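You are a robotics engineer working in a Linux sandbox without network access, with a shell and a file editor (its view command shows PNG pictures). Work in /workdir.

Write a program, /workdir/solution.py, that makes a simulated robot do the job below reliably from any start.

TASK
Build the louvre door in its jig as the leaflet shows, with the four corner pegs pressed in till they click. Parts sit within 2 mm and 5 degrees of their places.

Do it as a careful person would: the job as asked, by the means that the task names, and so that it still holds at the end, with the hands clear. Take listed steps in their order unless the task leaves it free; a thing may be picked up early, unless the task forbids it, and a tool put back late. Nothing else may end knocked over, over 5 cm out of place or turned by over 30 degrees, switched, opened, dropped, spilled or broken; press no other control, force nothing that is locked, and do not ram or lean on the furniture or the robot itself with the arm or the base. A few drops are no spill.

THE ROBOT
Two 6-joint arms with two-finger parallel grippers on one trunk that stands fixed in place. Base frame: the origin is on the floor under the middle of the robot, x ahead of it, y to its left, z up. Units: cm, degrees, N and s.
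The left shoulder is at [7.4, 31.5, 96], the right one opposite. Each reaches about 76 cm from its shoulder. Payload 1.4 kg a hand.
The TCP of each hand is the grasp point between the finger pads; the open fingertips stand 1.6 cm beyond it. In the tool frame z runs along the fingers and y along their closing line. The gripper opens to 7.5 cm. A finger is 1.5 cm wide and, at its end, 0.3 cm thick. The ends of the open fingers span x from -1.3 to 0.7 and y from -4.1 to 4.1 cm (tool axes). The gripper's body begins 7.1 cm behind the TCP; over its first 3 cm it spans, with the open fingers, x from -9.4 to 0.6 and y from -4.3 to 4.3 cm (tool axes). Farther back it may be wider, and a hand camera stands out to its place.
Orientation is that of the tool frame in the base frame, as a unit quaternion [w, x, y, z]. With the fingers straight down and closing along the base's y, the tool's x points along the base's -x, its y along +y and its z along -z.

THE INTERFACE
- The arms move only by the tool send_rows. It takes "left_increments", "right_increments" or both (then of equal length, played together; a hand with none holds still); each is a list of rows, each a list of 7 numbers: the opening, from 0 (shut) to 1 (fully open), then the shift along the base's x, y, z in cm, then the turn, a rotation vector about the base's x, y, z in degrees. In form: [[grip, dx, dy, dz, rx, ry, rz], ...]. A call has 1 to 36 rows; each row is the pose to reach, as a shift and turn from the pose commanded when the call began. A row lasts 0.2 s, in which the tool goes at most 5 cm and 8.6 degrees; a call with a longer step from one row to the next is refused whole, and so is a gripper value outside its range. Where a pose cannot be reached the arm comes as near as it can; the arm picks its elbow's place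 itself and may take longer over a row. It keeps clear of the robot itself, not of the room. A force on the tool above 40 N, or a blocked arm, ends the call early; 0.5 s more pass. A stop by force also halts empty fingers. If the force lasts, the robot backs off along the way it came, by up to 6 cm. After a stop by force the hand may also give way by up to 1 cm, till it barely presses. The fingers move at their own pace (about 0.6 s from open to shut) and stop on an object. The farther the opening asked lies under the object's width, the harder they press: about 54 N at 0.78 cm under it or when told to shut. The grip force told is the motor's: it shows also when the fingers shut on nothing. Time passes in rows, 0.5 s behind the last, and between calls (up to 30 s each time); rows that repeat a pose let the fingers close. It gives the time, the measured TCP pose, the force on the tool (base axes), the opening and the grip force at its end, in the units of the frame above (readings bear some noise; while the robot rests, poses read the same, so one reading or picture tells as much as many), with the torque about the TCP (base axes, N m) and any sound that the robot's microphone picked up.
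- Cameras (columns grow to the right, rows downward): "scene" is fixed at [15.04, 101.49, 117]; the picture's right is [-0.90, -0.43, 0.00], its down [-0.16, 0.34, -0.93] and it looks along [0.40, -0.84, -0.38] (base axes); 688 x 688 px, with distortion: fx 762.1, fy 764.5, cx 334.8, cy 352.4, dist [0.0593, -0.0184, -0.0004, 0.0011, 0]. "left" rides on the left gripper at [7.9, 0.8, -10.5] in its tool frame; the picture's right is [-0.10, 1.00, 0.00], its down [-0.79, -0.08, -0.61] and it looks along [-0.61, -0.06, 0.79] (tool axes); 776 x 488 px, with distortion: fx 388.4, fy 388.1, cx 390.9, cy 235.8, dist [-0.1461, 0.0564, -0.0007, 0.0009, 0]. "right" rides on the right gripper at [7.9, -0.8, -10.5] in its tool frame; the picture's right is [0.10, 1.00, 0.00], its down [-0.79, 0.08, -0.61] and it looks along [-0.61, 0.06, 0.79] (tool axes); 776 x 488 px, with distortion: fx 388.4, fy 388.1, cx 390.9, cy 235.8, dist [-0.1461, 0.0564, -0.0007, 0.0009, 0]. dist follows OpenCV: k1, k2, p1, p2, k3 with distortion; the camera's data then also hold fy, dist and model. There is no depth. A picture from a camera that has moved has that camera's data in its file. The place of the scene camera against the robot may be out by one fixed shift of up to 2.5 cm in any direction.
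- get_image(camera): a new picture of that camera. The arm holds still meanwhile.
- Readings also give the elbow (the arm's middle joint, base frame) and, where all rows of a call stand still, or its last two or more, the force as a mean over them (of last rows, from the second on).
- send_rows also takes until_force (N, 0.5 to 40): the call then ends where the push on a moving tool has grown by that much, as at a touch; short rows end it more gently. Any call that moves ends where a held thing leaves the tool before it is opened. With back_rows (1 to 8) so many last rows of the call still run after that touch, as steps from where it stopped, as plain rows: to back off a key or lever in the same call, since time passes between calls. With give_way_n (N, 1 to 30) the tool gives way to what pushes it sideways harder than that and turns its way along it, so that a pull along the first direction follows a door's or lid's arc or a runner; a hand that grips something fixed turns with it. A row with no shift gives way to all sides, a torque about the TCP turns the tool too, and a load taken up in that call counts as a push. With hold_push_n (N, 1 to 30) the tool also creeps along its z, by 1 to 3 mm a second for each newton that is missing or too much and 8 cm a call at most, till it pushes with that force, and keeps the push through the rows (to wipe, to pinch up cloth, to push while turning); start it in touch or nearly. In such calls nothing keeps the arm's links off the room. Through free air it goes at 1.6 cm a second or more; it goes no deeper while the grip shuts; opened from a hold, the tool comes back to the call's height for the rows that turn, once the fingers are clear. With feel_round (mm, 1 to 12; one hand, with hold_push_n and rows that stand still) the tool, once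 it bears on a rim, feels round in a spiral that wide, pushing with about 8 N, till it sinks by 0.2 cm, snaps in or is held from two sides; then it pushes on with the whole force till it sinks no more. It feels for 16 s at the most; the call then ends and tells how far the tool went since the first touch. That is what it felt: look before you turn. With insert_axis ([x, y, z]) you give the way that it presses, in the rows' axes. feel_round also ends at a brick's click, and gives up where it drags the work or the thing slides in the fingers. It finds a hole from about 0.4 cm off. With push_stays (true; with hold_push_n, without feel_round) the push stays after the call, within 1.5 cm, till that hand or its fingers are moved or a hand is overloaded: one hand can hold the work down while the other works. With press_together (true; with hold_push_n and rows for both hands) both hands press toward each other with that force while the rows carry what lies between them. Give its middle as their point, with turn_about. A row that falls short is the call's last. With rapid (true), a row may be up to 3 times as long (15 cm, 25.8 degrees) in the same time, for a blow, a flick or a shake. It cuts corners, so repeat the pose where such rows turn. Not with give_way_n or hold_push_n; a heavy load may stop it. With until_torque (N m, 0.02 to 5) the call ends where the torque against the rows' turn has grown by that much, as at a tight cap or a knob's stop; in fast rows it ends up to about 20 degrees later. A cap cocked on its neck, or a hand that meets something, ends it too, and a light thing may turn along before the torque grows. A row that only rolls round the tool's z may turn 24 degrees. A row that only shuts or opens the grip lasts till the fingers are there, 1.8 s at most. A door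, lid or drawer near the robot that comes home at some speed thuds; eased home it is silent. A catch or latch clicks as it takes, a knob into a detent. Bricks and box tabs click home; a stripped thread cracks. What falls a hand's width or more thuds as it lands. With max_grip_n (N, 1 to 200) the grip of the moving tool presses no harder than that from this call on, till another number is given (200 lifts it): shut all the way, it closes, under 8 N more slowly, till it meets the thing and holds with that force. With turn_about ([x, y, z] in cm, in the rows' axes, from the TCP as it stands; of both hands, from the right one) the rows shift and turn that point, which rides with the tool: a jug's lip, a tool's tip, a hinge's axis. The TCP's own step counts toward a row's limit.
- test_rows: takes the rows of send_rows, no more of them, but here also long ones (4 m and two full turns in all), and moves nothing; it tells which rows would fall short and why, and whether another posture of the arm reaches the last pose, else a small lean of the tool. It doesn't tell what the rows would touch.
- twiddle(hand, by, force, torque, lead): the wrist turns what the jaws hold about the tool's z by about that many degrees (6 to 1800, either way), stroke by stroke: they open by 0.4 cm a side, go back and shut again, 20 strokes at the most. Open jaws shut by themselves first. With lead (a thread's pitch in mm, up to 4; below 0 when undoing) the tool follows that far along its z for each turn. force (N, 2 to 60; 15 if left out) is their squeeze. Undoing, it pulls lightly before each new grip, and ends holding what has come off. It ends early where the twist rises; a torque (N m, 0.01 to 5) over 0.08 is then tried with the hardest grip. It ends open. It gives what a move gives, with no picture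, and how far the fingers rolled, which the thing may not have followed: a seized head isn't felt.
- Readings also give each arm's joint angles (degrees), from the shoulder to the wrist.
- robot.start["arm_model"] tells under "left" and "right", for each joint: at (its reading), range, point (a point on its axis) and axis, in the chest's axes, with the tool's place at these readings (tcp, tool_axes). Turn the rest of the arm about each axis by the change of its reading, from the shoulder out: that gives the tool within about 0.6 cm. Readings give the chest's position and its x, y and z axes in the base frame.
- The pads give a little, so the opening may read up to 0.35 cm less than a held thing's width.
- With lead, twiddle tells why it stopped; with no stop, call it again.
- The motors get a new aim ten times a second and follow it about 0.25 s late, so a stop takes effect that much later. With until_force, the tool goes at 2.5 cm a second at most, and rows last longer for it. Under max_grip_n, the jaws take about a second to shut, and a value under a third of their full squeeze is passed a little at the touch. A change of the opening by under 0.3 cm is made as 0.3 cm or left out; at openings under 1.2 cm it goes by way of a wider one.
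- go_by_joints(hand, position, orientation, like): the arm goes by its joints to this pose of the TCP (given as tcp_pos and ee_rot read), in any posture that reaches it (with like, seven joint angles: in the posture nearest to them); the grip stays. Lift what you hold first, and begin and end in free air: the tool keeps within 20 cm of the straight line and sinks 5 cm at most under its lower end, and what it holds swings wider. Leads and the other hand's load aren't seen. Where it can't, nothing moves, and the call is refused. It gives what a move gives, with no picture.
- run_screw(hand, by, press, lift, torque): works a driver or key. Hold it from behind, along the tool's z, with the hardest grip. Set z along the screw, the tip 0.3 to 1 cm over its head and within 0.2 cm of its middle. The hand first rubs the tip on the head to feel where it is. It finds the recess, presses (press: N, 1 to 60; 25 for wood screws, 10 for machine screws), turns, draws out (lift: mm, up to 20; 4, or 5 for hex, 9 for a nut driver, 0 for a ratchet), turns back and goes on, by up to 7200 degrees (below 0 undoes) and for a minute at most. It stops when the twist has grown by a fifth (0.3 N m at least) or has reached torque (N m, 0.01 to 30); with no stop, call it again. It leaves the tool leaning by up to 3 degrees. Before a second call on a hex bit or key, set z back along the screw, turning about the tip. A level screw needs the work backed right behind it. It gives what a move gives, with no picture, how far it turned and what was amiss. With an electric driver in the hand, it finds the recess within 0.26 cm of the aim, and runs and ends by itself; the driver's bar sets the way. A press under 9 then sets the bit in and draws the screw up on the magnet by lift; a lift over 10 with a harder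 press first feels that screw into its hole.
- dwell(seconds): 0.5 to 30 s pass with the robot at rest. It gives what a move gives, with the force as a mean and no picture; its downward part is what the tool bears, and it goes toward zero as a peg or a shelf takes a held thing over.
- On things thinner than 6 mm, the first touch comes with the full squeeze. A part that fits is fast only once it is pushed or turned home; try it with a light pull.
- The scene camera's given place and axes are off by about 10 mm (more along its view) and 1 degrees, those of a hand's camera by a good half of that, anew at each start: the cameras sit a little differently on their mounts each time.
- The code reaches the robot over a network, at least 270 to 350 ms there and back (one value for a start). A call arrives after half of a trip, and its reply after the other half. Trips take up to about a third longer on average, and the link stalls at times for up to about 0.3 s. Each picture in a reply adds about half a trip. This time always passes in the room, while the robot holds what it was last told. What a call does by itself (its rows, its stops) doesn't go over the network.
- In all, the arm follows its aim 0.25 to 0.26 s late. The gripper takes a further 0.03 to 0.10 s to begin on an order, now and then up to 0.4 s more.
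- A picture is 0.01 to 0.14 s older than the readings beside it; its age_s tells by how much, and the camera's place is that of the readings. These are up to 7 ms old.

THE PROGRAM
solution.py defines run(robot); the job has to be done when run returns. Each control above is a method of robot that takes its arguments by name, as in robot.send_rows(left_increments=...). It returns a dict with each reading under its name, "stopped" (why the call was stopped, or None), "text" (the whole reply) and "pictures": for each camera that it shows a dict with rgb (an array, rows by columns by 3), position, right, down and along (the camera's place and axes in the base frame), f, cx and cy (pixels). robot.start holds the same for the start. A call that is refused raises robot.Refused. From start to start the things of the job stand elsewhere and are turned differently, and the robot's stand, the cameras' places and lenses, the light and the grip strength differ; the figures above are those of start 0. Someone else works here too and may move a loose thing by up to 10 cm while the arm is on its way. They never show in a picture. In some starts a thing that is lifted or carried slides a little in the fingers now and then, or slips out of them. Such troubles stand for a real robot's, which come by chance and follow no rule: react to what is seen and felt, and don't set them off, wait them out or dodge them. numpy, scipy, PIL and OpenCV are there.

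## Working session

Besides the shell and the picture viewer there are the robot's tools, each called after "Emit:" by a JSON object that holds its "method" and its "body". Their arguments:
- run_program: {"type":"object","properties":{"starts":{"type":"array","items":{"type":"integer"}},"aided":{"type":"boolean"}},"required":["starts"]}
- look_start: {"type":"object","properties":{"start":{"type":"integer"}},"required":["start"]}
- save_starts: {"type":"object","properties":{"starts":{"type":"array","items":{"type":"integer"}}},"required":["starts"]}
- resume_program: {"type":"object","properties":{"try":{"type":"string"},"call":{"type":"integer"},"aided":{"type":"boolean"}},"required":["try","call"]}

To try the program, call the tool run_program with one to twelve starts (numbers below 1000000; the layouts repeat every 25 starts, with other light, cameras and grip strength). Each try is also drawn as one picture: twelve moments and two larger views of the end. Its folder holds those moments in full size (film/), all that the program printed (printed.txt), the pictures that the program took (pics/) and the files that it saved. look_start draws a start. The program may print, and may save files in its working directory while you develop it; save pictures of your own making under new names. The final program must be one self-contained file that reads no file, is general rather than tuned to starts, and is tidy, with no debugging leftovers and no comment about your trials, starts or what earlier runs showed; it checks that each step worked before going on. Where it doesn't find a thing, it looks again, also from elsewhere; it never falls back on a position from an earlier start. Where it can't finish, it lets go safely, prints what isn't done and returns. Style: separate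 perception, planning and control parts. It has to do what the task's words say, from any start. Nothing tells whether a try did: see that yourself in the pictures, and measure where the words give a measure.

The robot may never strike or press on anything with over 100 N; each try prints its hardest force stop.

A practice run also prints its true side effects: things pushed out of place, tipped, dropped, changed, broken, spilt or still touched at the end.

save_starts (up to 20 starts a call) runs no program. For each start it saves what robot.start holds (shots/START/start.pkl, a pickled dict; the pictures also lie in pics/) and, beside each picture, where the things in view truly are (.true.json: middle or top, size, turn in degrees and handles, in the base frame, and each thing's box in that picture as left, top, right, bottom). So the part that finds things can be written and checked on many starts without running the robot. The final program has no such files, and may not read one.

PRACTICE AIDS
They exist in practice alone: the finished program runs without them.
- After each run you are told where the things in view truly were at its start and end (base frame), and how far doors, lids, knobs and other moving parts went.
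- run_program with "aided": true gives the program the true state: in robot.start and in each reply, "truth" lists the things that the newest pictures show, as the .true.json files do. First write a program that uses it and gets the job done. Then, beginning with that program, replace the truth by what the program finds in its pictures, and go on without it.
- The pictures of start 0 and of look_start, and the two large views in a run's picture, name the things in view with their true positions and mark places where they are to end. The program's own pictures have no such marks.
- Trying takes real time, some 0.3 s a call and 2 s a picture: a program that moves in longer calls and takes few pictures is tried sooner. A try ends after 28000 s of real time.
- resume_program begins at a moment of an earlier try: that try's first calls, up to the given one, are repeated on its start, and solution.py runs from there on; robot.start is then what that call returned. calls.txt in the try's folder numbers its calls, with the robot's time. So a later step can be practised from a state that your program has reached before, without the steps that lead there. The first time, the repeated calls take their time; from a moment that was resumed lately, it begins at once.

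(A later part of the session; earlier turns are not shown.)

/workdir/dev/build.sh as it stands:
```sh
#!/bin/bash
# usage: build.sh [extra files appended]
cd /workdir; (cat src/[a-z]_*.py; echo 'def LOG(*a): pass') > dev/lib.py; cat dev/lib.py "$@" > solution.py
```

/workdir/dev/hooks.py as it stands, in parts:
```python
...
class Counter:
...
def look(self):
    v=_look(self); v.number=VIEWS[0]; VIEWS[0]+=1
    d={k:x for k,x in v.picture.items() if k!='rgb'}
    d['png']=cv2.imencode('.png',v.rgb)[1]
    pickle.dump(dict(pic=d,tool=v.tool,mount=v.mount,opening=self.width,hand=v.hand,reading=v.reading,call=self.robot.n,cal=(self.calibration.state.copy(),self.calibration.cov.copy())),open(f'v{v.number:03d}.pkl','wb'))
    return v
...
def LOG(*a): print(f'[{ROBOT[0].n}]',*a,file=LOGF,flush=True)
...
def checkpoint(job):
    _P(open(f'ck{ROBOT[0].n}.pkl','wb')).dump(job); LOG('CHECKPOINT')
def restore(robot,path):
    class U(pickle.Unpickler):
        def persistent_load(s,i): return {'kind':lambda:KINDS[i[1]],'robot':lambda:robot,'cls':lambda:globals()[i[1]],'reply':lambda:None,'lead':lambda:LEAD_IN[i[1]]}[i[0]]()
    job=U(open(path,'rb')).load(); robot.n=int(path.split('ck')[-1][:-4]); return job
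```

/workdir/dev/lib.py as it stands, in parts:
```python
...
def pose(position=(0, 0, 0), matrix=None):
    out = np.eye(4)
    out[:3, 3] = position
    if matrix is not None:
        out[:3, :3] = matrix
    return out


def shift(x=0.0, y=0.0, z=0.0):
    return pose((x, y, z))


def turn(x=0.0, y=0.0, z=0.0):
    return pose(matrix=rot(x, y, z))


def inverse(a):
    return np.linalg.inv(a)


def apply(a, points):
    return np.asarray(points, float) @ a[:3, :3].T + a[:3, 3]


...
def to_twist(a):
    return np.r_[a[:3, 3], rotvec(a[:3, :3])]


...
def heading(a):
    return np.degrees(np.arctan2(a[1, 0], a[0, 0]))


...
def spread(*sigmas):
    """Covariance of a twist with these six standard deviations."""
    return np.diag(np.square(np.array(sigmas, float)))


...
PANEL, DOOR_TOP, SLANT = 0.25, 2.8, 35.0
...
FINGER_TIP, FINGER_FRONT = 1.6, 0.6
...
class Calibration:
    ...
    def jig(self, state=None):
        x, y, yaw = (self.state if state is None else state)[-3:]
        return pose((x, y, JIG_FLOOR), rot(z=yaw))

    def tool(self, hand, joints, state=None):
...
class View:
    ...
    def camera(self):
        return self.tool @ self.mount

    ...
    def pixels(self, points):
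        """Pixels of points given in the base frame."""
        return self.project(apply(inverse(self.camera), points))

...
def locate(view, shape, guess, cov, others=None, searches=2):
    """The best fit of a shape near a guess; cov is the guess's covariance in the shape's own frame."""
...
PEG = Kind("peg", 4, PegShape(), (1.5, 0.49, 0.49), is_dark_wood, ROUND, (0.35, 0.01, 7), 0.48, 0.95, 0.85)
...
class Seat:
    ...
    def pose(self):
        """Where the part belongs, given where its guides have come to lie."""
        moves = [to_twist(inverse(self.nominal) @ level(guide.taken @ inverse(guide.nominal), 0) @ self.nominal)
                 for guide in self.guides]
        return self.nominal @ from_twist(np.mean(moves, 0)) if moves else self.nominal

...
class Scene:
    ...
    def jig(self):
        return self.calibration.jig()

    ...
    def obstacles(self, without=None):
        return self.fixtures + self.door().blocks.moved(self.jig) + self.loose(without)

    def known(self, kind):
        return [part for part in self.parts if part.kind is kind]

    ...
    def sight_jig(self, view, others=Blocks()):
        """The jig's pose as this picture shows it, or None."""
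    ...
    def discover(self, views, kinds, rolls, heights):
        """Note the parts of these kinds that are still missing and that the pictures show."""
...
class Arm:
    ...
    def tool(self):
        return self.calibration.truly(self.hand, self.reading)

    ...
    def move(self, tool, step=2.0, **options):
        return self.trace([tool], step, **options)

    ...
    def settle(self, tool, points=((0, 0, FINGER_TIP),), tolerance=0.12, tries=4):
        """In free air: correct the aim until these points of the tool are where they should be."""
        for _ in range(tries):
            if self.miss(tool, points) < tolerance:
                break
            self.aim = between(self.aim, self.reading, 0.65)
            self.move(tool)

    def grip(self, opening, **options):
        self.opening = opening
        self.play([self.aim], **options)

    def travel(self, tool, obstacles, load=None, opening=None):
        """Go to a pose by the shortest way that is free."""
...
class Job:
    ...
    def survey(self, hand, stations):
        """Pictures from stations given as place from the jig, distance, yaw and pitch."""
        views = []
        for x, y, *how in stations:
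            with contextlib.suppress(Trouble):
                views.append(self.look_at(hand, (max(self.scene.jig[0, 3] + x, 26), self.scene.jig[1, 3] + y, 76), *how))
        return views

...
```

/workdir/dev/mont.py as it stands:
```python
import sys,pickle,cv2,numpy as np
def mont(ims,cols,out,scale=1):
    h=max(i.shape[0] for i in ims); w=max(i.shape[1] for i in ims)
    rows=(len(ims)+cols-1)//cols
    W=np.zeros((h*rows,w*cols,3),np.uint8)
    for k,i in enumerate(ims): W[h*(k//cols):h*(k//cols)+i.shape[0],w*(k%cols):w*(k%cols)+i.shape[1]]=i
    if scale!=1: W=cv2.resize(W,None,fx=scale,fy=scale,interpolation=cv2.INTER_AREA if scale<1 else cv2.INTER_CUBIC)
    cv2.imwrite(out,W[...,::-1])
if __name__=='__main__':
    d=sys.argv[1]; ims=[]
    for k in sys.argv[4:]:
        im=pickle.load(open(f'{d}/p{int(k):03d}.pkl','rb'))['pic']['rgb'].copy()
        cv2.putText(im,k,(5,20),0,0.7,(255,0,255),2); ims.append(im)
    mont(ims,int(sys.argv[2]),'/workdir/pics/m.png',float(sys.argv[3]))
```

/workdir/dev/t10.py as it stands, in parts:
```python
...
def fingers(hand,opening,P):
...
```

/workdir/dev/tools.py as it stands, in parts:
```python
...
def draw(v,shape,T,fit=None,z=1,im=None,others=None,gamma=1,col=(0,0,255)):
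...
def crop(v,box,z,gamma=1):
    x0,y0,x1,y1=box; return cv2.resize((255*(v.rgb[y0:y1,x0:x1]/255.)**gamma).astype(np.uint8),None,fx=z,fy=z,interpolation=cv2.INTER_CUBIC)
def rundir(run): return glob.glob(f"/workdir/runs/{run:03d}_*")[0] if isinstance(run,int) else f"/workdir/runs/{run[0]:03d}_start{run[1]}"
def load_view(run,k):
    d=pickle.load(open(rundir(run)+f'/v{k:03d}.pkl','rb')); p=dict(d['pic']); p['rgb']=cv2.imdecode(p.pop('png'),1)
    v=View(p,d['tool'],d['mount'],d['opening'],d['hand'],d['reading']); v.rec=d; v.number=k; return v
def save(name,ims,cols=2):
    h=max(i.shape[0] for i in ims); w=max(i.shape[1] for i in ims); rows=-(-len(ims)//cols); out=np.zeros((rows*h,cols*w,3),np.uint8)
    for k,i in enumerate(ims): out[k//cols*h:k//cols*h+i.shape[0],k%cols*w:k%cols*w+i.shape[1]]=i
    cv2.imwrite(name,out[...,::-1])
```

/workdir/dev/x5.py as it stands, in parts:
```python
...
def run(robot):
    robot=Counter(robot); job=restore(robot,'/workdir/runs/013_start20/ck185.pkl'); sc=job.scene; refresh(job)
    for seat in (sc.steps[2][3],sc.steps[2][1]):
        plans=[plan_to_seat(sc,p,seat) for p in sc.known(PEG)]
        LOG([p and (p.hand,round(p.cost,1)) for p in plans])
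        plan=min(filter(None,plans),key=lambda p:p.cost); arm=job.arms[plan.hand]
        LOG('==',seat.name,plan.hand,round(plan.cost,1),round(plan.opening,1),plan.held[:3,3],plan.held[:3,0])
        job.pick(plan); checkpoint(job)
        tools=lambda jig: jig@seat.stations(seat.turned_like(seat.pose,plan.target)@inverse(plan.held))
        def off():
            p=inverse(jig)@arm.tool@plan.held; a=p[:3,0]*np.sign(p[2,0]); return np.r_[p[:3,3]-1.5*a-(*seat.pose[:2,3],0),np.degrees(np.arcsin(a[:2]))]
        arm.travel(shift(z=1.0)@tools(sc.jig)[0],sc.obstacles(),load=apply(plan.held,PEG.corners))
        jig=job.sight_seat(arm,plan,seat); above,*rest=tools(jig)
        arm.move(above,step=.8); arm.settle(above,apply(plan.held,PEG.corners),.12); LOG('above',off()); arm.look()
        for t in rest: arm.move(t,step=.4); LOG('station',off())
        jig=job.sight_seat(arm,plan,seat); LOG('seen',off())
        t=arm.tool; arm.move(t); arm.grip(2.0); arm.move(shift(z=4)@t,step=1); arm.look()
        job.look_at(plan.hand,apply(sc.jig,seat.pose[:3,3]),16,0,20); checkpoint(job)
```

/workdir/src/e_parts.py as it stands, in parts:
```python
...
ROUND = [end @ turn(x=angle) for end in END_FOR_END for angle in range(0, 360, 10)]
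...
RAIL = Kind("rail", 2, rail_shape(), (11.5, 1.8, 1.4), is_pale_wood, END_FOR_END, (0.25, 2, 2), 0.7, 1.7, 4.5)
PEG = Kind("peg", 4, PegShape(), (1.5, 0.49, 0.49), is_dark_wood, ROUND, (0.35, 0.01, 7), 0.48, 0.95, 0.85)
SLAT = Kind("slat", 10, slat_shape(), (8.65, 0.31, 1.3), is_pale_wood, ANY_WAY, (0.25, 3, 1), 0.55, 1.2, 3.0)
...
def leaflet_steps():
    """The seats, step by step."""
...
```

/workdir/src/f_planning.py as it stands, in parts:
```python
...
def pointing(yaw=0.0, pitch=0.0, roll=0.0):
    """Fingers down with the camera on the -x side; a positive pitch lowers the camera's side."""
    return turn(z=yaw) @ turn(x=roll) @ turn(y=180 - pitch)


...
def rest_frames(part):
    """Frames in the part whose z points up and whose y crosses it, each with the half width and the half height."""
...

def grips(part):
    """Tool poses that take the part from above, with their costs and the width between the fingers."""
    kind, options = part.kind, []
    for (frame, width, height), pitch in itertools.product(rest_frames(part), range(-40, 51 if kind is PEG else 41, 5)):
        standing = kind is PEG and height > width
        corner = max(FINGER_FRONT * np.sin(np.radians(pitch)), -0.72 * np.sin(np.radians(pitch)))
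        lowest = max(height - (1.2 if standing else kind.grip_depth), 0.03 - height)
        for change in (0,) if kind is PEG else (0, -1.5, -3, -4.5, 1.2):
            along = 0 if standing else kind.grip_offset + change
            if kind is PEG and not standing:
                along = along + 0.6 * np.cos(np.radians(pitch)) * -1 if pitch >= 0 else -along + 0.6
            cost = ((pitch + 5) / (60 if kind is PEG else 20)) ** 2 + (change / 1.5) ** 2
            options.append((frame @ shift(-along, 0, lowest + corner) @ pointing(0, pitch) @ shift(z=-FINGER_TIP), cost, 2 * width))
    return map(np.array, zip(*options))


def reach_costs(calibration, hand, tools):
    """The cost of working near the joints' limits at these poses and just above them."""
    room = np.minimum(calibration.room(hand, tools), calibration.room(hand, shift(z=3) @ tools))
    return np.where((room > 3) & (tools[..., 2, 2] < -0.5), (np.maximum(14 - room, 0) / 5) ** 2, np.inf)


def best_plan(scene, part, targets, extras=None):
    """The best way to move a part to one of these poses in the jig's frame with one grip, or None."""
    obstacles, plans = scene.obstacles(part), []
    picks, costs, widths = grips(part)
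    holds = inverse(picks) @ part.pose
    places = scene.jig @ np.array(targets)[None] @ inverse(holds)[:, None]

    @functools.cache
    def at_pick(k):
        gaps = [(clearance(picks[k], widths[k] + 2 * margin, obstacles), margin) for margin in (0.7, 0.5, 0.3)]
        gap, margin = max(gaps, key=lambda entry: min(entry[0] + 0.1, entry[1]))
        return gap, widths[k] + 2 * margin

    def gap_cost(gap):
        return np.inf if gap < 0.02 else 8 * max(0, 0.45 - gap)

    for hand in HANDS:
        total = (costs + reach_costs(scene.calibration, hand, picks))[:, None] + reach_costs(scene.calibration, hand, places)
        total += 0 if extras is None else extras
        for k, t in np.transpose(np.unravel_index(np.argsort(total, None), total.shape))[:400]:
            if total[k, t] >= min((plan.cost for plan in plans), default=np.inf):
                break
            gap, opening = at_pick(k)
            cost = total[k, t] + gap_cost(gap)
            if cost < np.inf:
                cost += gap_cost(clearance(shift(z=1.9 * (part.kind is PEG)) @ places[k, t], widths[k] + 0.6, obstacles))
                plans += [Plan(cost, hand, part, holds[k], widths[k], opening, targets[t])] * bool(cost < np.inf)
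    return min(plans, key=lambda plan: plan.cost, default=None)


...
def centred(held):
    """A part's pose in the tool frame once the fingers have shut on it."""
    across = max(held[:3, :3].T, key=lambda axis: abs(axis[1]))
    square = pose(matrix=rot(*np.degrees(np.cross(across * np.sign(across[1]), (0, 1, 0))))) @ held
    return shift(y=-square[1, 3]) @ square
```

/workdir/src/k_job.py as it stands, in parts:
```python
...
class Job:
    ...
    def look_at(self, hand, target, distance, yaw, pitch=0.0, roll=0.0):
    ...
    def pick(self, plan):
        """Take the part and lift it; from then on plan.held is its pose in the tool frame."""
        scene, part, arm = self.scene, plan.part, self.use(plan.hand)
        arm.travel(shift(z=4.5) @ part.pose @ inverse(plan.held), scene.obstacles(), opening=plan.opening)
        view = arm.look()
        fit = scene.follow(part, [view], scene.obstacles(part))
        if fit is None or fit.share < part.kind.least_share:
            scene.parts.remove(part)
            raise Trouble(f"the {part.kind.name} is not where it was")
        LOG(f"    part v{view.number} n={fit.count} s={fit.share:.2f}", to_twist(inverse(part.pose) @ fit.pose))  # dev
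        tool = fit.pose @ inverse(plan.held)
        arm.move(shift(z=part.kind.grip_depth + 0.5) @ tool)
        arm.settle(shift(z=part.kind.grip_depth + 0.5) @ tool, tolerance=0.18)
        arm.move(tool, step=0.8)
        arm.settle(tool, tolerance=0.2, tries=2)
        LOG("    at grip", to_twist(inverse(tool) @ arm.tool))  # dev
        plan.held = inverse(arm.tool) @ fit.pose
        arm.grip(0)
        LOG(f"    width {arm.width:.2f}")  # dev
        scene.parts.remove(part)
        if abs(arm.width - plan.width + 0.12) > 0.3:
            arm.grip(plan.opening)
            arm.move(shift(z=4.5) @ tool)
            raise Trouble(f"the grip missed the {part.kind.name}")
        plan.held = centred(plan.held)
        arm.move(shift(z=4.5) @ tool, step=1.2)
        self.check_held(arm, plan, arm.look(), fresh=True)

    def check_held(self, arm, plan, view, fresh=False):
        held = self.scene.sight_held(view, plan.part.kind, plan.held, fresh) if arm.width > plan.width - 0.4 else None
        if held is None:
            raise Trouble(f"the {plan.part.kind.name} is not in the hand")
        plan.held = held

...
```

Emit:
{"method": "resume_program", "body": {"try": "013_start20", "call": 185, "aided": true}}

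```text
start 20: the program crashed; ended at 336 s after 2 calls; force stops 0; side effects: none; picture: runs/014_start20/film.png
truly, at the start (base frame, cm): louvre jig middle [37.5, 9.0, 75.8], turned -90.0 degrees; left slotted stile middle [37.0, -11.1, 76.3], turned -88.0 degrees; lapped rail middle [37.4, -24.1, 76.3], turned 2.0 degrees; cover strip middle [38.7, 54.8, 76.0], turned -91.0 degrees; right slotted stile middle [37.2, -17.5, 76.3], turned -88.0 degrees; lapped rail middle [37.6, -30.5, 76.3], turned 2.0 degrees; cover strip middle [38.6, 49.0, 76.0], turned -91.0 degrees; louvre slat middle [24.3, 37.4, 76.4], turned -91.0 degrees; louvre slat middle [27.4, 37.3, 76.4], turned -91.0 degrees; louvre slat middle [30.5, 37.3, 76.4], turned -91.0 degrees; louvre slat middle [33.6, 37.2, 76.4], turned -91.0 degrees; louvre slat middle [36.7, 37.1, 76.4], turned -91.0 degrees; louvre slat middle [39.8, 37.0, 76.4], turned -91.0 degrees; louvre slat middle [42.9, 37.0, 76.4], turned -91.0 degrees; louvre slat middle [46.0, 36.9, 76.4], turned -91.0 degrees; louvre slat middle [49.1, 36.8, 76.4], turned -91.0 degrees
truly, at the end (base frame, cm): louvre jig middle [37.5, 9.0, 75.8], turned -90.0 degrees; left slotted stile middle [37.5, 18.7, 78.0], turned -90.0 degrees; lapped rail middle [50.2, 9.0, 78.0], turned 90.0 degrees; cover strip middle [38.7, 54.8, 76.0], turned -91.0 degrees; right slotted stile middle [37.5, -0.7, 78.0], turned -90.0 degrees; lapped rail middle [24.8, 9.0, 78.0], turned 90.0 degrees; cover strip middle [38.6, 49.0, 76.0], turned -91.0 degrees; louvre slat middle [24.3, 37.4, 76.4], turned -91.0 degrees; louvre slat middle [27.4, 37.3, 76.4], turned -91.0 degrees; louvre slat middle [30.5, 37.3, 76.4], turned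 -91.0 degrees; louvre slat middle [33.6, 37.2, 76.4], turned -91.0 degrees; louvre slat middle [36.7, 37.1, 76.4], turned -91.0 degrees; louvre slat middle [39.8, 37.0, 76.4], turned -91.0 degrees; louvre slat middle [42.9, 37.0, 76.4], turned -91.0 degrees; louvre slat middle [46.0, 36.9, 76.4], turned -91.0 degrees; louvre slat middle [49.1, 36.8, 76.4], turned -91.0 degrees
Traceback (most recent call last):
  File "solution.py", line 1582, in run
    job.pick(plan); checkpoint(job)
    ~~~~~~~~^^^^^^
  File "solution.py", line 1447, in pick
    raise Trouble(f"the {part.kind.name} is not where it was")
<run_path>.Trouble: the peg is not where it was
```

```bash
cd /workdir && cat runs/014*/log.txt | cut -c1-150; tail -3 runs/014*/printed.txt
```

```text
[185] [('right', np.float64(3.6)), ('right', np.float64(3.2)), None, ('right', np.float64(3.7))]
[185] == near right peg right 3.2 2.4 [-0.33  0.    1.88] [ 0.71 -0.   -0.71]
  File "solution.py", line 1447, in pick
    raise Trouble(f"the {part.kind.name} is not where it was")
<run_path>.Trouble: the peg is not where it was
```

```bash
cd /workdir/dev && ls ../runs/014*; cat > t26.py <<'E'
from tools import *
v=load_view(14,0); ims=[v.rgb]
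for p in ([37.67,-41.98,74.56],[24.07,-33.99,75.26],[53.06,-30.37,75.27]): print(v.pixels(np.array([p])))
print(v.tool[:3,3])
save('/tmp/a.png',ims,1)
E
python3 t26.py
```

```text
calls.txt
film
film.png
log.txt
pics
printed.txt
solution.py
v000.pkl
[[400.   87.9]]
[[ 3145.02 -2086.26]]
[[557.59 200.79]]
[ 36.01 -41.54  80.39]
```

View /tmp/a.png

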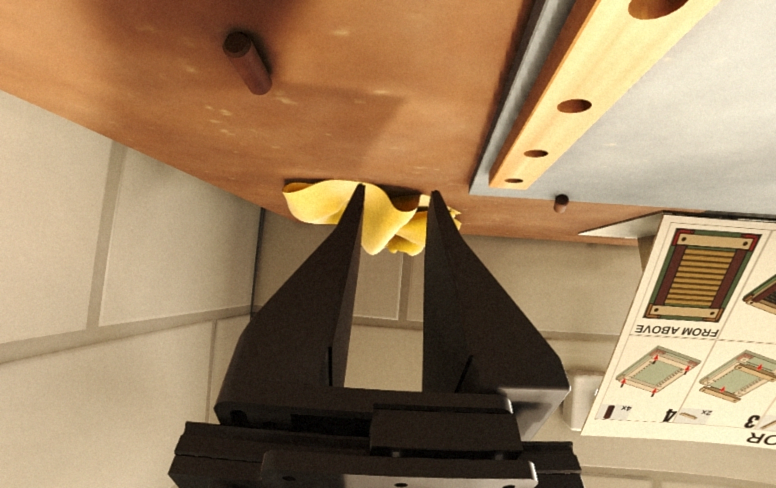

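```bash
cd /workdir && python3 - <<'E'
s=open('dev/x5.py').read()
s=s.replace('''    for seat in (sc.steps[2][3]''','''    sc.parts=[p for p in sc.parts if p.kind is not PEG]
    views=job.survey('right',((-12,-48,28,0),(0,-48,28,0),(12,-44,28,0,10),(0,-45,28,60)))
    sc.discover(views,[PEG],(0,),(75.4,)); checkpoint(job)
    for seat in (sc.steps[2][3]''')
open('dev/x5.py','w').write(s)
E
dev/build.sh dev/hooks.py dev/x5.py
```

```text
(no output)
```

Emit:
{"method": "resume_program", "body": {"try": "013_start20", "call": 185, "aided": true}}

```text
start 20: the program crashed; ended at 358 s after 16 calls; force stops 0; side effects: none; picture: runs/015_start20/film.png
truly, at the start (base frame, cm): louvre jig middle [37.5, 9.0, 75.8], turned -90.0 degrees; left slotted stile middle [37.0, -11.1, 76.3], turned -88.0 degrees; lapped rail middle [37.4, -24.1, 76.3], turned 2.0 degrees; cover strip middle [38.7, 54.8, 76.0], turned -91.0 degrees; right slotted stile middle [37.2, -17.5, 76.3], turned -88.0 degrees; lapped rail middle [37.6, -30.5, 76.3], turned 2.0 degrees; cover strip middle [38.6, 49.0, 76.0], turned -91.0 degrees; louvre slat middle [24.3, 37.4, 76.4], turned -91.0 degrees; louvre slat middle [27.4, 37.3, 76.4], turned -91.0 degrees; louvre slat middle [30.5, 37.3, 76.4], turned -91.0 degrees; louvre slat middle [33.6, 37.2, 76.4], turned -91.0 degrees; louvre slat middle [36.7, 37.1, 76.4], turned -91.0 degrees; louvre slat middle [39.8, 37.0, 76.4], turned -91.0 degrees; louvre slat middle [42.9, 37.0, 76.4], turned -91.0 degrees; louvre slat middle [46.0, 36.9, 76.4], turned -91.0 degrees; louvre slat middle [49.1, 36.8, 76.4], turned -91.0 degrees
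truly, at the end (base frame, cm): louvre jig middle [37.5, 9.0, 75.8], turned -90.0 degrees; left slotted stile middle [37.5, 18.7, 78.0], turned -90.0 degrees; lapped rail middle [50.2, 9.0, 78.0], turned 90.0 degrees; cover strip middle [38.7, 54.8, 76.0], turned -91.0 degrees; right slotted stile middle [37.5, -0.7, 78.0], turned -90.0 degrees; lapped rail middle [24.8, 9.0, 78.0], turned 90.0 degrees; cover strip middle [38.6, 49.0, 76.0], turned -91.0 degrees; louvre slat middle [24.3, 37.4, 76.4], turned -91.0 degrees; louvre slat middle [27.4, 37.3, 76.4], turned -91.0 degrees; louvre slat middle [30.5, 37.3, 76.4], turned -91.0 degrees; louvre slat middle [33.6, 37.2, 76.4], turned -91.0 degrees; louvre slat middle [36.7, 37.1, 76.4], turned -91.0 degrees; louvre slat middle [39.8, 37.0, 76.4], turned -91.0 degrees; louvre slat middle [42.9, 37.0, 76.4], turned -91.0 degrees; louvre slat middle [46.0, 36.9, 76.4], turned -91.0 degrees; louvre slat middle [49.1, 36.8, 76.4], turned -91.0 degrees
Traceback (most recent call last):
  File "solution.py", line 1585, in run
    job.pick(plan); checkpoint(job)
    ~~~~~~~~^^^^^^
  File "solution.py", line 1462, in pick
    raise Trouble(f"the grip missed the {part.kind.name}")
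<run_path>.Trouble: the grip missed the peg
```

```bash
cd /workdir && cat runs/015*/log.txt | cut -c1-150; tail -3 runs/015*/printed.txt
```

```text
[193]   found peg [ 53.49 -30.28  75.08] yaw 16 tilt 3 share 0.72
[193]   found peg [ 38.03 -42.26  74.99] yaw 172 tilt 3 share 0.55
[193] CHECKPOINT
[193] [None, ('right', np.float64(0.7))]
[193] == near right peg right 0.7 2.4 [-0.33  0.    1.88] [ 0.71 -0.   -0.71]
[195]     part v4 n=39 s=0.66 [ 0.2  -0.18 -0.13 -0.19 -0.18 -0.01]
[198]     at grip [ 0.07 -0.01 -0.1   0.06 -0.02 -0.01]
[199]     width 0.00
  File "solution.py", line 1462, in pick
    raise Trouble(f"the grip missed the {part.kind.name}")
<run_path>.Trouble: the grip missed the peg
```

```bash
cd /workdir/dev && cat > t26.py <<'E'
from tools import *
ims=[]
for k in range(5):
    v=load_view(15,k); P=shift(38.03,-42.26,74.6)@turn(z=172)
    f=locate(v,PEG.shape,P,spread(.7,.7,1,.01,3,5),searches=4); px=v.pixels(f.pose[None,:3,3])[0].astype(int)
    print(k,f.pose[:3,3],heading(f.pose).round(),f.count,round(f.share,2),np.sqrt(np.diag(f.cov)),np.linalg.norm(v.camera[:3,3]-f.pose[:3,3]).round())
    if 40<px[0]<736 and 40<px[1]<448:
        im=draw(v,PEG.shape,f.pose,f,z=5); b=(px[0]-40,px[1]-40,px[0]+40,px[1]+40)
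        ims+= [crop(v,b,5),im[b[1]*5:b[3]*5,b[0]*5:b[2]*5]]
save('/tmp/a.png',ims,4)
E
python3 t26.py
```

```text
0 [ 38.09 -42.26  74.73] 174.0 15 0.62 [0.51 0.07 0.67 0.01 2.88 3.63] 36.0
1 [ 37.89 -42.02  75.26] 173.0 38 0.67 [0.15 0.02 0.41 0.01 2.48 1.25] 29.0
2 [ 38.03 -42.26  74.6 ] 172.0 0 0.0 [0.7  0.7  1.   0.01 3.   5.  ] 26.0
3 [ 38.01 -42.47  75.63] 172.0 27 0.49 [0.05 0.06 0.34 0.01 2.37 1.47] 27.0
4 [ 37.75 -42.    74.87] 173.0 37 0.63 [0.21 0.01 0.1  0.01 0.84 0.51] 16.0
```

View /tmp/a.png

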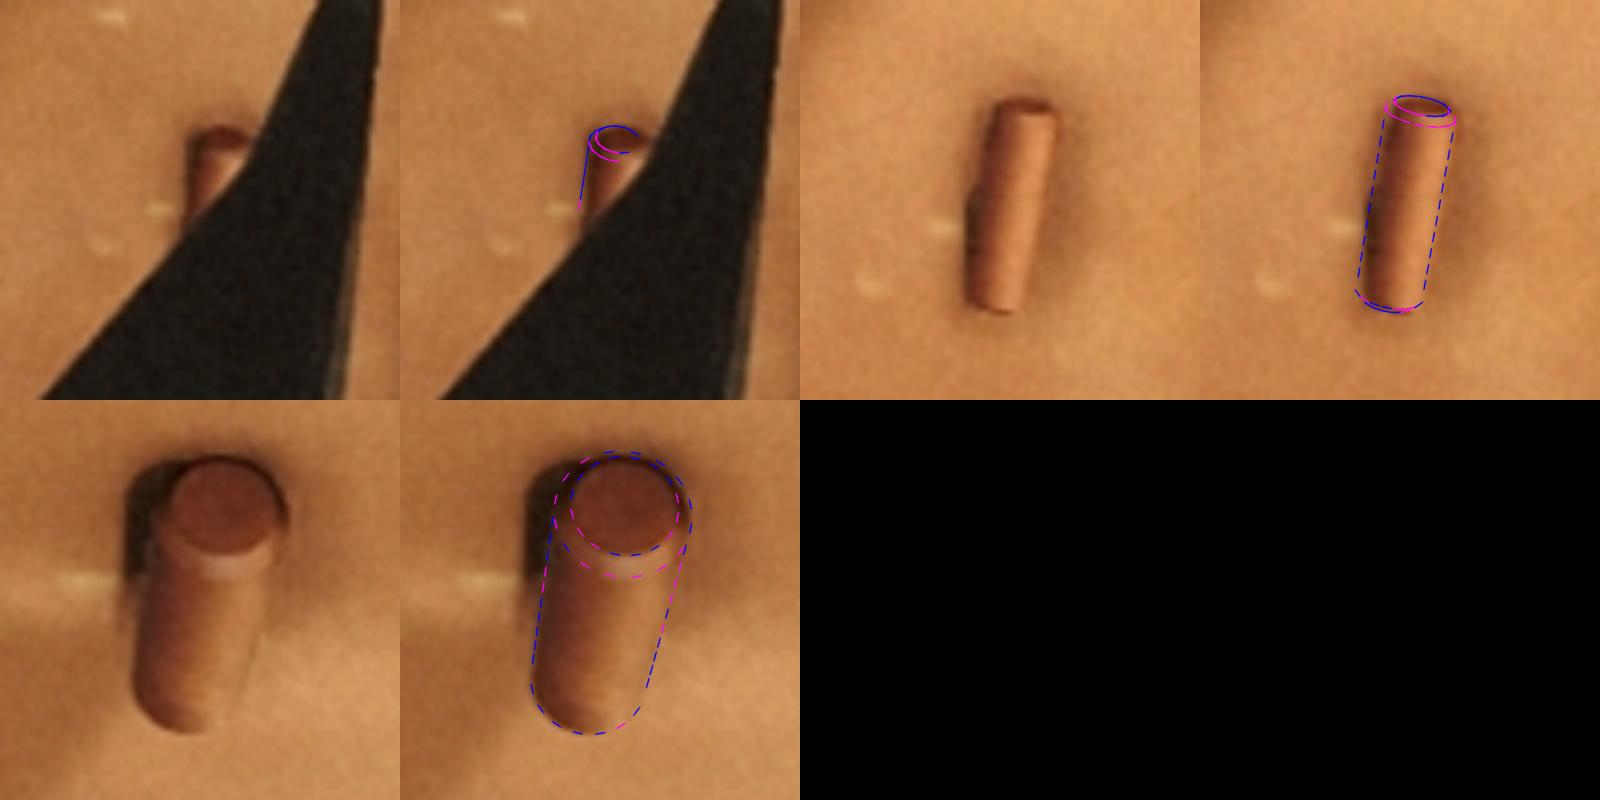

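```bash
cd /workdir && python3 - <<'E'
s=open('src/f_planning.py').read()
a=s.index('def grips(part):'); b=s.index('def reach_costs')
s=s[:a]+'''def grips(part):
    """Tool poses that take the part from above, with their costs and the width between the fingers."""
    kind, options = part.kind, []
    for (frame, width, height), pitch in itertools.product(rest_frames(part), range(-40, 41, 5)):
        corner = max(FINGER_FRONT * np.sin(np.radians(pitch)), -0.72 * np.sin(np.radians(pitch)))
        lowest = max(height - kind.grip_depth, 0.03 - height)
        for change in (0,) if kind is PEG else (0, -1.5, -3, -4.5, 1.2):
            tips = frame @ shift(-kind.grip_offset - change, 0, lowest + corner) @ pointing(0, pitch)
            options.append((tips @ shift(z=-FINGER_TIP), ((pitch + 5) / 20) ** 2 + (change / 1.5) ** 2, 2 * width))
    return map(np.array, zip(*options))


'''+s[b:]
s=s.replace("shift(z=1.9 * (part.kind is PEG)) @ places[k, t]","places[k, t]")
open('src/f_planning.py','w').write(s)
s=open('src/e_parts.py').read()
s=s.replace('(0.35, 0.01, 7), 0.48, 0.95, 0.85)','(0.35, 0.01, 7), 0.48, 0.95, 0.0)')
open('src/e_parts.py','w').write(s)
s=open('src/k_job.py').read()
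s=s.replace('''        arm.move(tool, step=0.8)
        arm.settle(tool, tolerance=0.2, tries=2)
''','''        if part.kind is PEG:
            arm.move(shift(z=-0.45) @ tool, step=0.5)
        else:
            arm.move(tool, step=0.8)
            arm.settle(tool, tolerance=0.2, tries=2)
''')
open('src/k_job.py','w').write(s)
E
cat > dev/x5.py <<'E'
def refresh(job):
    for new,old in zip(itertools.chain(*leaflet_steps()),job.scene.seats):
        old.lead_in=new.lead_in; old.nominal=new.nominal
def run(robot):
    robot=Counter(robot); job=restore(robot,'/workdir/runs/013_start20/ck185.pkl'); sc=job.scene; refresh(job)
    p=sc.known(PEG)[0]; p.pose[2,3]=75.25; p.cov[2,:]=p.cov[:,2]=0; p.cov[2,2]=.01
    spot=shift(-3,-2,PANEL+.49)
    plan=best_plan(sc,p,[spot@s for s in ROUND]); arm=job.arms[plan.hand]
    LOG('==',plan.hand,round(plan.cost,1),round(plan.opening,1),plan.held[:3,3],plan.held[:3,0])
    job.pick(plan)
    tool=sc.jig@plan.target@inverse(plan.held)
    arm.travel(shift(z=4.5)@tool,sc.obstacles(),load=apply(plan.held,PEG.corners)); v=arm.look(); job.check_held(arm,plan,v); jig=sc.sight_jig(v)
    tool=jig@plan.target@inverse(plan.held); arm.move(shift(z=-.3)@tool,step=.7); LOG('down',to_twist(inverse(tool)@arm.tool)); arm.grip(2.4); arm.move(shift(z=4.5)@tool,step=1)
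    v=arm.look(); jig=sc.sight_jig(v); f=locate(v,PEG.shape,jig@spot,spread(.7,1,.03,.01,.3,10),searches=4); LOG('lying',f.share,to_twist(inverse(jig)@f.pose))
    checkpoint(job)
    tool=f.pose@shift(1.0,0,-.46)@pointing(0,0)@shift(z=-FINGER_TIP)
    arm.move(shift(z=1.4)@tool); arm.settle(shift(z=1.4)@tool); arm.move(shift(z=-.4)@tool,step=.5); LOG('at grip',to_twist(inverse(tool)@arm.tool))
    held=centred(inverse(arm.tool)@f.pose); arm.grip(0,max_grip_n=4); LOG('width',arm.width,arm.reply[arm.hand+'_grasp_force'],held[:3,3])
    arm.move(shift(z=4.5)@tool,step=1); v=arm.look(); checkpoint(job)
    G=np.array([0.05,0,1.11]); L=2.45; wall=jig@shift(-10.9,-2,2.8)
    def at(u,z,pitch=18): return wall@shift(u,0,z)@pointing(0,pitch)@shift(*-G)
    s=at(L+.7,-1.1+L*np.sin(np.radians(18))); arm.move(shift(z=2)@s); arm.move(s,step=.7); arm.settle(s); arm.look()
    for th,over in ((18,.9),(35,.9),(50,.7),(65,.6),(80,.5),(90,.5)):
        c,sn=np.cos(np.radians(th)),np.sin(np.radians(th)); arm.move(at(L*c+.49*sn-over,min(-1.1+L*sn,.9)),step=.3)
        LOG(th,apply(inverse(wall)@arm.tool,G),arm.width); arm.look()
    arm.move(at(2,1.0),step=.5); arm.grip(0,max_grip_n=200); arm.move(at(3,4,0)); arm.look(); LOG(arm.width); checkpoint(job)
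    job.busy.discard('right'); job.look_at('left',apply(arm.tool,(0,0,2.5)),20,-90,40)
E
dev/build.sh dev/hooks.py dev/x5.py
```

```text
(no output)
```

Emit:
{"method": "resume_program", "body": {"try": "013_start20", "call": 185, "aided": true}}

```text
start 20: the program crashed; ended at 391 s after 41 calls; force stops 0; side effects: lv peg0 is still touched; picture: runs/016_start20/film.png
truly, at the start (base frame, cm): louvre jig middle [37.5, 9.0, 75.8], turned -90.0 degrees; left slotted stile middle [37.0, -11.1, 76.3], turned -88.0 degrees; lapped rail middle [37.4, -24.1, 76.3], turned 2.0 degrees; cover strip middle [38.7, 54.8, 76.0], turned -91.0 degrees; right slotted stile middle [37.2, -17.5, 76.3], turned -88.0 degrees; lapped rail middle [37.6, -30.5, 76.3], turned 2.0 degrees; cover strip middle [38.6, 49.0, 76.0], turned -91.0 degrees; louvre slat middle [24.3, 37.4, 76.4], turned -91.0 degrees; louvre slat middle [27.4, 37.3, 76.4], turned -91.0 degrees; louvre slat middle [30.5, 37.3, 76.4], turned -91.0 degrees; louvre slat middle [33.6, 37.2, 76.4], turned -91.0 degrees; louvre slat middle [36.7, 37.1, 76.4], turned -91.0 degrees; louvre slat middle [39.8, 37.0, 76.4], turned -91.0 degrees; louvre slat middle [42.9, 37.0, 76.4], turned -91.0 degrees; louvre slat middle [46.0, 36.9, 76.4], turned -91.0 degrees; louvre slat middle [49.1, 36.8, 76.4], turned -91.0 degrees
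truly, at the end (base frame, cm): louvre jig middle [37.5, 9.0, 75.8], turned -90.0 degrees; left slotted stile middle [37.5, 18.7, 78.0], turned -90.0 degrees; lapped rail middle [50.2, 9.0, 78.0], turned 90.0 degrees; cover strip middle [38.7, 54.8, 76.0], turned -91.0 degrees; right slotted stile middle [37.5, -0.7, 78.0], turned -90.0 degrees; lapped rail middle [24.8, 9.0, 78.0], turned 90.0 degrees; cover strip middle [38.6, 49.0, 76.0], turned -91.0 degrees; louvre slat middle [24.3, 37.4, 76.4], turned -91.0 degrees; louvre slat middle [27.4, 37.3, 76.4], turned -91.0 degrees; louvre slat middle [30.5, 37.3, 76.4], turned -91.0 degrees; louvre slat middle [33.6, 37.2, 76.4], turned -91.0 degrees; louvre slat middle [36.7, 37.1, 76.4], turned -91.0 degrees; louvre slat middle [39.8, 37.0, 76.4], turned -91.0 degrees; louvre slat middle [42.9, 37.0, 76.4], turned -91.0 degrees; louvre slat middle [46.0, 36.9, 76.4], turned -91.0 degrees; louvre slat middle [49.1, 36.8, 76.4], turned -91.0 degrees
Traceback (most recent call last):
  File "solution.py", line 1597, in run
    job.busy.discard('right'); job.look_at('left',apply(arm.tool,(0,0,2.5)),20,-90,40)
                               ~~~~~~~~~~~^^^^^^^^^^^^^^^^^^^^^^^^^^^^^^^^^^^^^^^^^^^^
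  File "solution.py", line 1381, in look_at
    arm.travel(tool, obstacles, opening=NARROW)
    ~~~~~~~~~~^^^^^^^^^^^^^^^^^^^^^^^^^^^^^^^^^
  File "solution.py", line 1324, in travel
    raise Trouble("the arm was stopped on its way")
<run_path>.Trouble: the arm was stopped on its way
```

```bash
cd /workdir && cat runs/016*/log.txt | cut -c1-150; tail -3 runs/016*/printed.txt
```

```text
[185] == right 6.8 1.6 [ 0.   -0.    1.14] [-1. -0.  0.]
[187]     part v0 n=42 s=0.74 [ 0.1   0.04  0.19 -0.09 -0.08  0.01]
[190]     at grip [ 0.    0.08  0.02  0.16 -0.41 -0.28]
[191]     width 0.85
[193]     held v1 n=26 s=0.79 [ 0.03 -0.01  0.02 -0.    0.18  0.08] 
[195]     held v2 n=24 s=0.73 [ 0.    0.   -0.    0.    0.04  0.  ] 
[195]     door v2 n=317 s=0.92 [-0.02 -0.11  0.02  0.43 -0.27 -0.  ]
[196] down [ 0.15  0.09 -0.12  0.16 -0.17  0.04]
[199]     door v3 n=264 s=0.94 [ 0.05 -0.01  0.06  0.41 -0.21 -0.14]
[199] lying 0.7586206896551724 [-3.15 -1.92  0.75 -0.   -0.04  0.25]
[199] CHECKPOINT
[202] at grip [ 0.03  0.05 -0.01 -0.06 -0.    0.01]
[203] width 0.85 12.0 [0.97 0.   1.15]
[205] CHECKPOINT
[210] 18 [ 2.2   0.09 -0.31] 0.92
[212] 35 [ 2.06 -0.04  0.31] 0.92
[214] 50 [1.82 0.06 0.9 ] 0.92
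[216] 65 [1.64 0.07 1.08] 0.92
[218] 80 [1.5  0.12 1.22] 0.92
[220] 90 [1.3  0.11 1.39] 0.92
[225] 0.85
[225] CHECKPOINT
[226]    NOTE 226 left hand out of reach, approached as far as the arm can row 16 (row 16: the arm would meet the other arm; short by 1.2 cm and 3.0 d
  File "solution.py", line 1324, in travel
    raise Trouble("the arm was stopped on its way")
<run_path>.Trouble: the arm was stopped on its way
```

```bash
cd /workdir/dev && cat > t26.py <<'E'
from tools import *
ims=[crop(load_view(16,k),(280,60,520,300),2,.7)[::1] for k in (2,4,5,6,7,8,9,10,11,12)]
save('/tmp/a.png',[cv2.resize(i,(320,320),interpolation=cv2.INTER_AREA) for i in ims],5)
E
python3 t26.py
```

```text
(no output)
```

View /tmp/a.png

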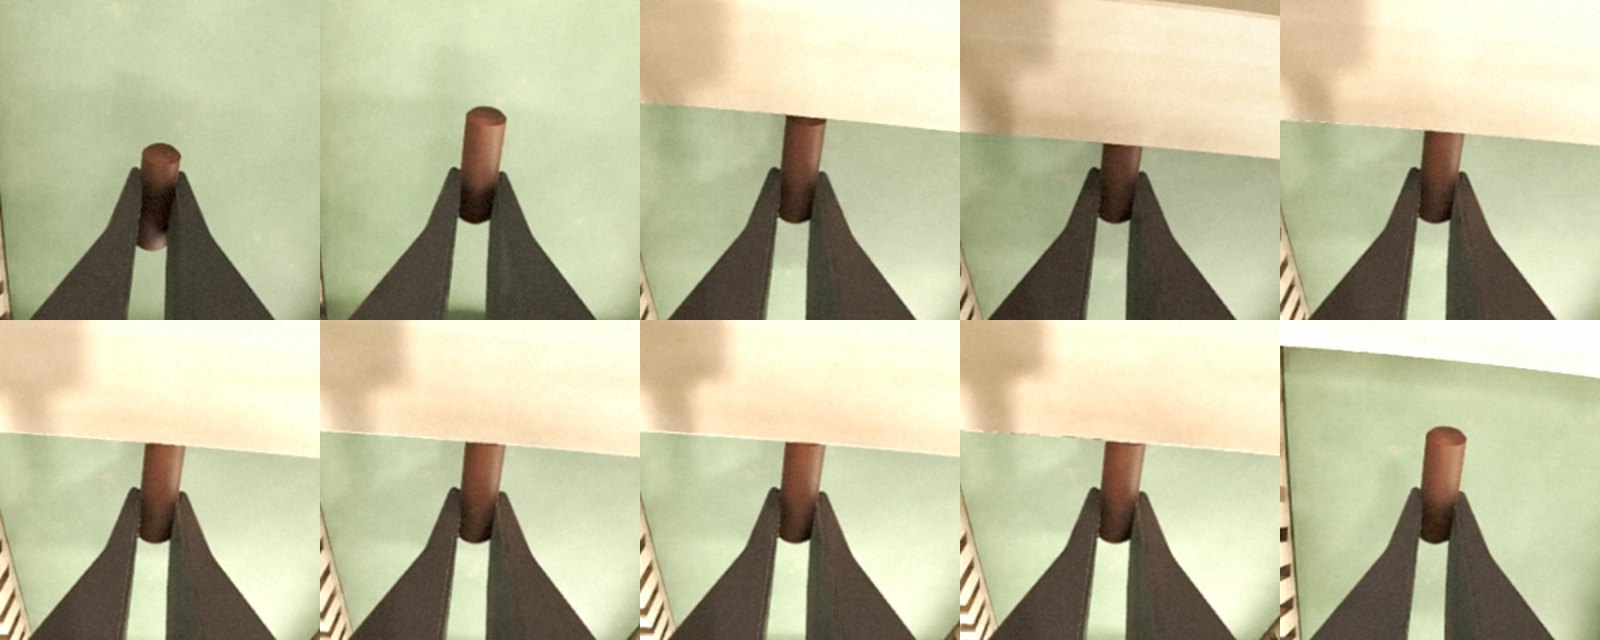

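```bash
cd /workdir && head -3 runs/016*/calls.txt; tail -2 runs/016*/calls.txt; cat > dev/x6.py <<'E'
def run(robot):
    robot=Counter(robot); job=restore(robot,'/workdir/runs/016_start20/ck205.pkl'); sc=job.scene; arm=job.arms['right']
    arm.grip(0,max_grip_n=1.5); jig=sc.sight_jig(arm.look()); F=lambda: arm.reply['right_grasp_force']; LOG(arm.width,F())
    G=np.array([0.05,0,1.11]); L=2.45; wall=jig@shift(-10.9,-2,2.8)
    def at(u,z,pitch=20): return wall@shift(u,0,z)@pointing(0,pitch)@shift(*-G)
    s=at(L+.7,-1.3+L*np.sin(np.radians(20))); arm.move(shift(z=2)@s); arm.move(s,step=.7); arm.settle(s)
    for th,over in ((20,1.0),(35,1.2),(50,1.2),(65,1.2),(80,1.0),(90,1.0),(90,1.5)):
        c,sn=np.cos(np.radians(th)),np.sin(np.radians(th)); arm.move(at(L*c+.49*sn-over,min(-1.3+L*sn,.7)),step=.3)
        LOG(th,apply(inverse(wall)@arm.tool,G),np.degrees(np.arcsin(arm.tool[0,2])).round(1),arm.width,F()); arm.look()
    arm.move(at(2,1.0),step=.5); arm.grip(0,max_grip_n=200); arm.move(at(5,4,0)); arm.look(); LOG(arm.width); checkpoint(job)
    job.busy.discard('right'); v=job.look_at('left',apply(arm.tool,(0,0,2.5)),24,-100,48); LOG(v.pixels(apply(arm.tool,[G])))
E
dev/build.sh dev/hooks.py dev/x6.py
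```

```text
1 2.4 s send_rows
2 2.7 s get_image
3 5.1 s send_rows
225 386.5 s get_image
226 390.7 s send_rows
```

Emit:
{"method": "resume_program", "body": {"try": "016_start20", "call": 205, "aided": true}}

```text
start 20: the program ran to its end; ended at 400 s after 28 calls; force stops 0; side effects: lv peg0 is still touched; picture: runs/017_start20/film.png
truly, at the start (base frame, cm): louvre jig middle [37.5, 9.0, 75.8], turned -90.0 degrees; left slotted stile middle [37.0, -11.1, 76.3], turned -88.0 degrees; lapped rail middle [37.4, -24.1, 76.3], turned 2.0 degrees; cover strip middle [38.7, 54.8, 76.0], turned -91.0 degrees; right slotted stile middle [37.2, -17.5, 76.3], turned -88.0 degrees; lapped rail middle [37.6, -30.5, 76.3], turned 2.0 degrees; cover strip middle [38.6, 49.0, 76.0], turned -91.0 degrees; louvre slat middle [24.3, 37.4, 76.4], turned -91.0 degrees; louvre slat middle [27.4, 37.3, 76.4], turned -91.0 degrees; louvre slat middle [30.5, 37.3, 76.4], turned -91.0 degrees; louvre slat middle [33.6, 37.2, 76.4], turned -91.0 degrees; louvre slat middle [36.7, 37.1, 76.4], turned -91.0 degrees; louvre slat middle [39.8, 37.0, 76.4], turned -91.0 degrees; louvre slat middle [42.9, 37.0, 76.4], turned -91.0 degrees; louvre slat middle [46.0, 36.9, 76.4], turned -91.0 degrees; louvre slat middle [49.1, 36.8, 76.4], turned -91.0 degrees
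truly, at the end (base frame, cm): louvre jig middle [37.5, 9.0, 75.8], turned -90.0 degrees; left slotted stile middle [37.5, 18.7, 78.0], turned -90.0 degrees; lapped rail middle [50.2, 9.0, 78.0], turned 90.0 degrees; cover strip middle [38.7, 54.8, 76.0], turned -91.0 degrees; right slotted stile middle [37.5, -0.7, 78.0], turned -90.0 degrees; lapped rail middle [24.8, 9.0, 78.0], turned 90.0 degrees; cover strip middle [38.6, 49.0, 76.0], turned -91.0 degrees; louvre slat middle [24.3, 37.4, 76.4], turned -91.0 degrees; louvre slat middle [27.4, 37.3, 76.4], turned -91.0 degrees; louvre slat middle [30.5, 37.3, 76.4], turned -91.0 degrees; louvre slat middle [33.6, 37.2, 76.4], turned -91.0 degrees; louvre slat middle [36.7, 37.1, 76.4], turned -91.0 degrees; louvre slat middle [39.8, 37.0, 76.4], turned -91.0 degrees; louvre slat middle [42.9, 37.0, 76.4], turned -91.0 degrees; louvre slat middle [46.0, 36.9, 76.4], turned -91.0 degrees; louvre slat middle [49.1, 36.8, 76.4], turned -91.0 degrees
```

```bash
cd /workdir && cat runs/017*/log.txt | cut -c1-150; tail -3 runs/017*/printed.txt; cd dev; cat > t26.py <<'E'
from tools import *
import os
n=len(glob.glob(rundir(int(sys.argv[1]))+'/v*.pkl'))
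ims=[crop(load_view(int(sys.argv[1]),k),(280,60,520,300),2,.7)[::1] for k in range(n)]
save('/tmp/a.png',[cv2.resize(i,(280,280),interpolation=cv2.INTER_AREA) for i in ims],5)
E
python3 t26.py 17
```

```text
[207]     door v0 n=322 s=0.88 [-0.   -0.05  0.04  0.23 -0.4  -0.06]
[207] 0.92 5.8
[214] 20 [ 2.25  0.13 -0.12] 20.9 0.92 5.9
[216] 35 [2.03 0.1  0.32] 21.4 0.92 5.0
[218] 50 [1.72 0.12 0.83] 21.5 0.92 5.0
[220] 65 [1.41 0.18 1.18] 21.9 0.92 5.2
[222] 80 [1.24 0.17 1.42] 22.4 0.92 5.6
[224] 90 [1.13 0.18 1.46] 23.0 0.92 5.7
[226] 90 [0.95 0.21 1.69] 23.6 0.92 5.5
[231] 0.85
[231] CHECKPOINT
[233] [[389.28 147.97]]
```

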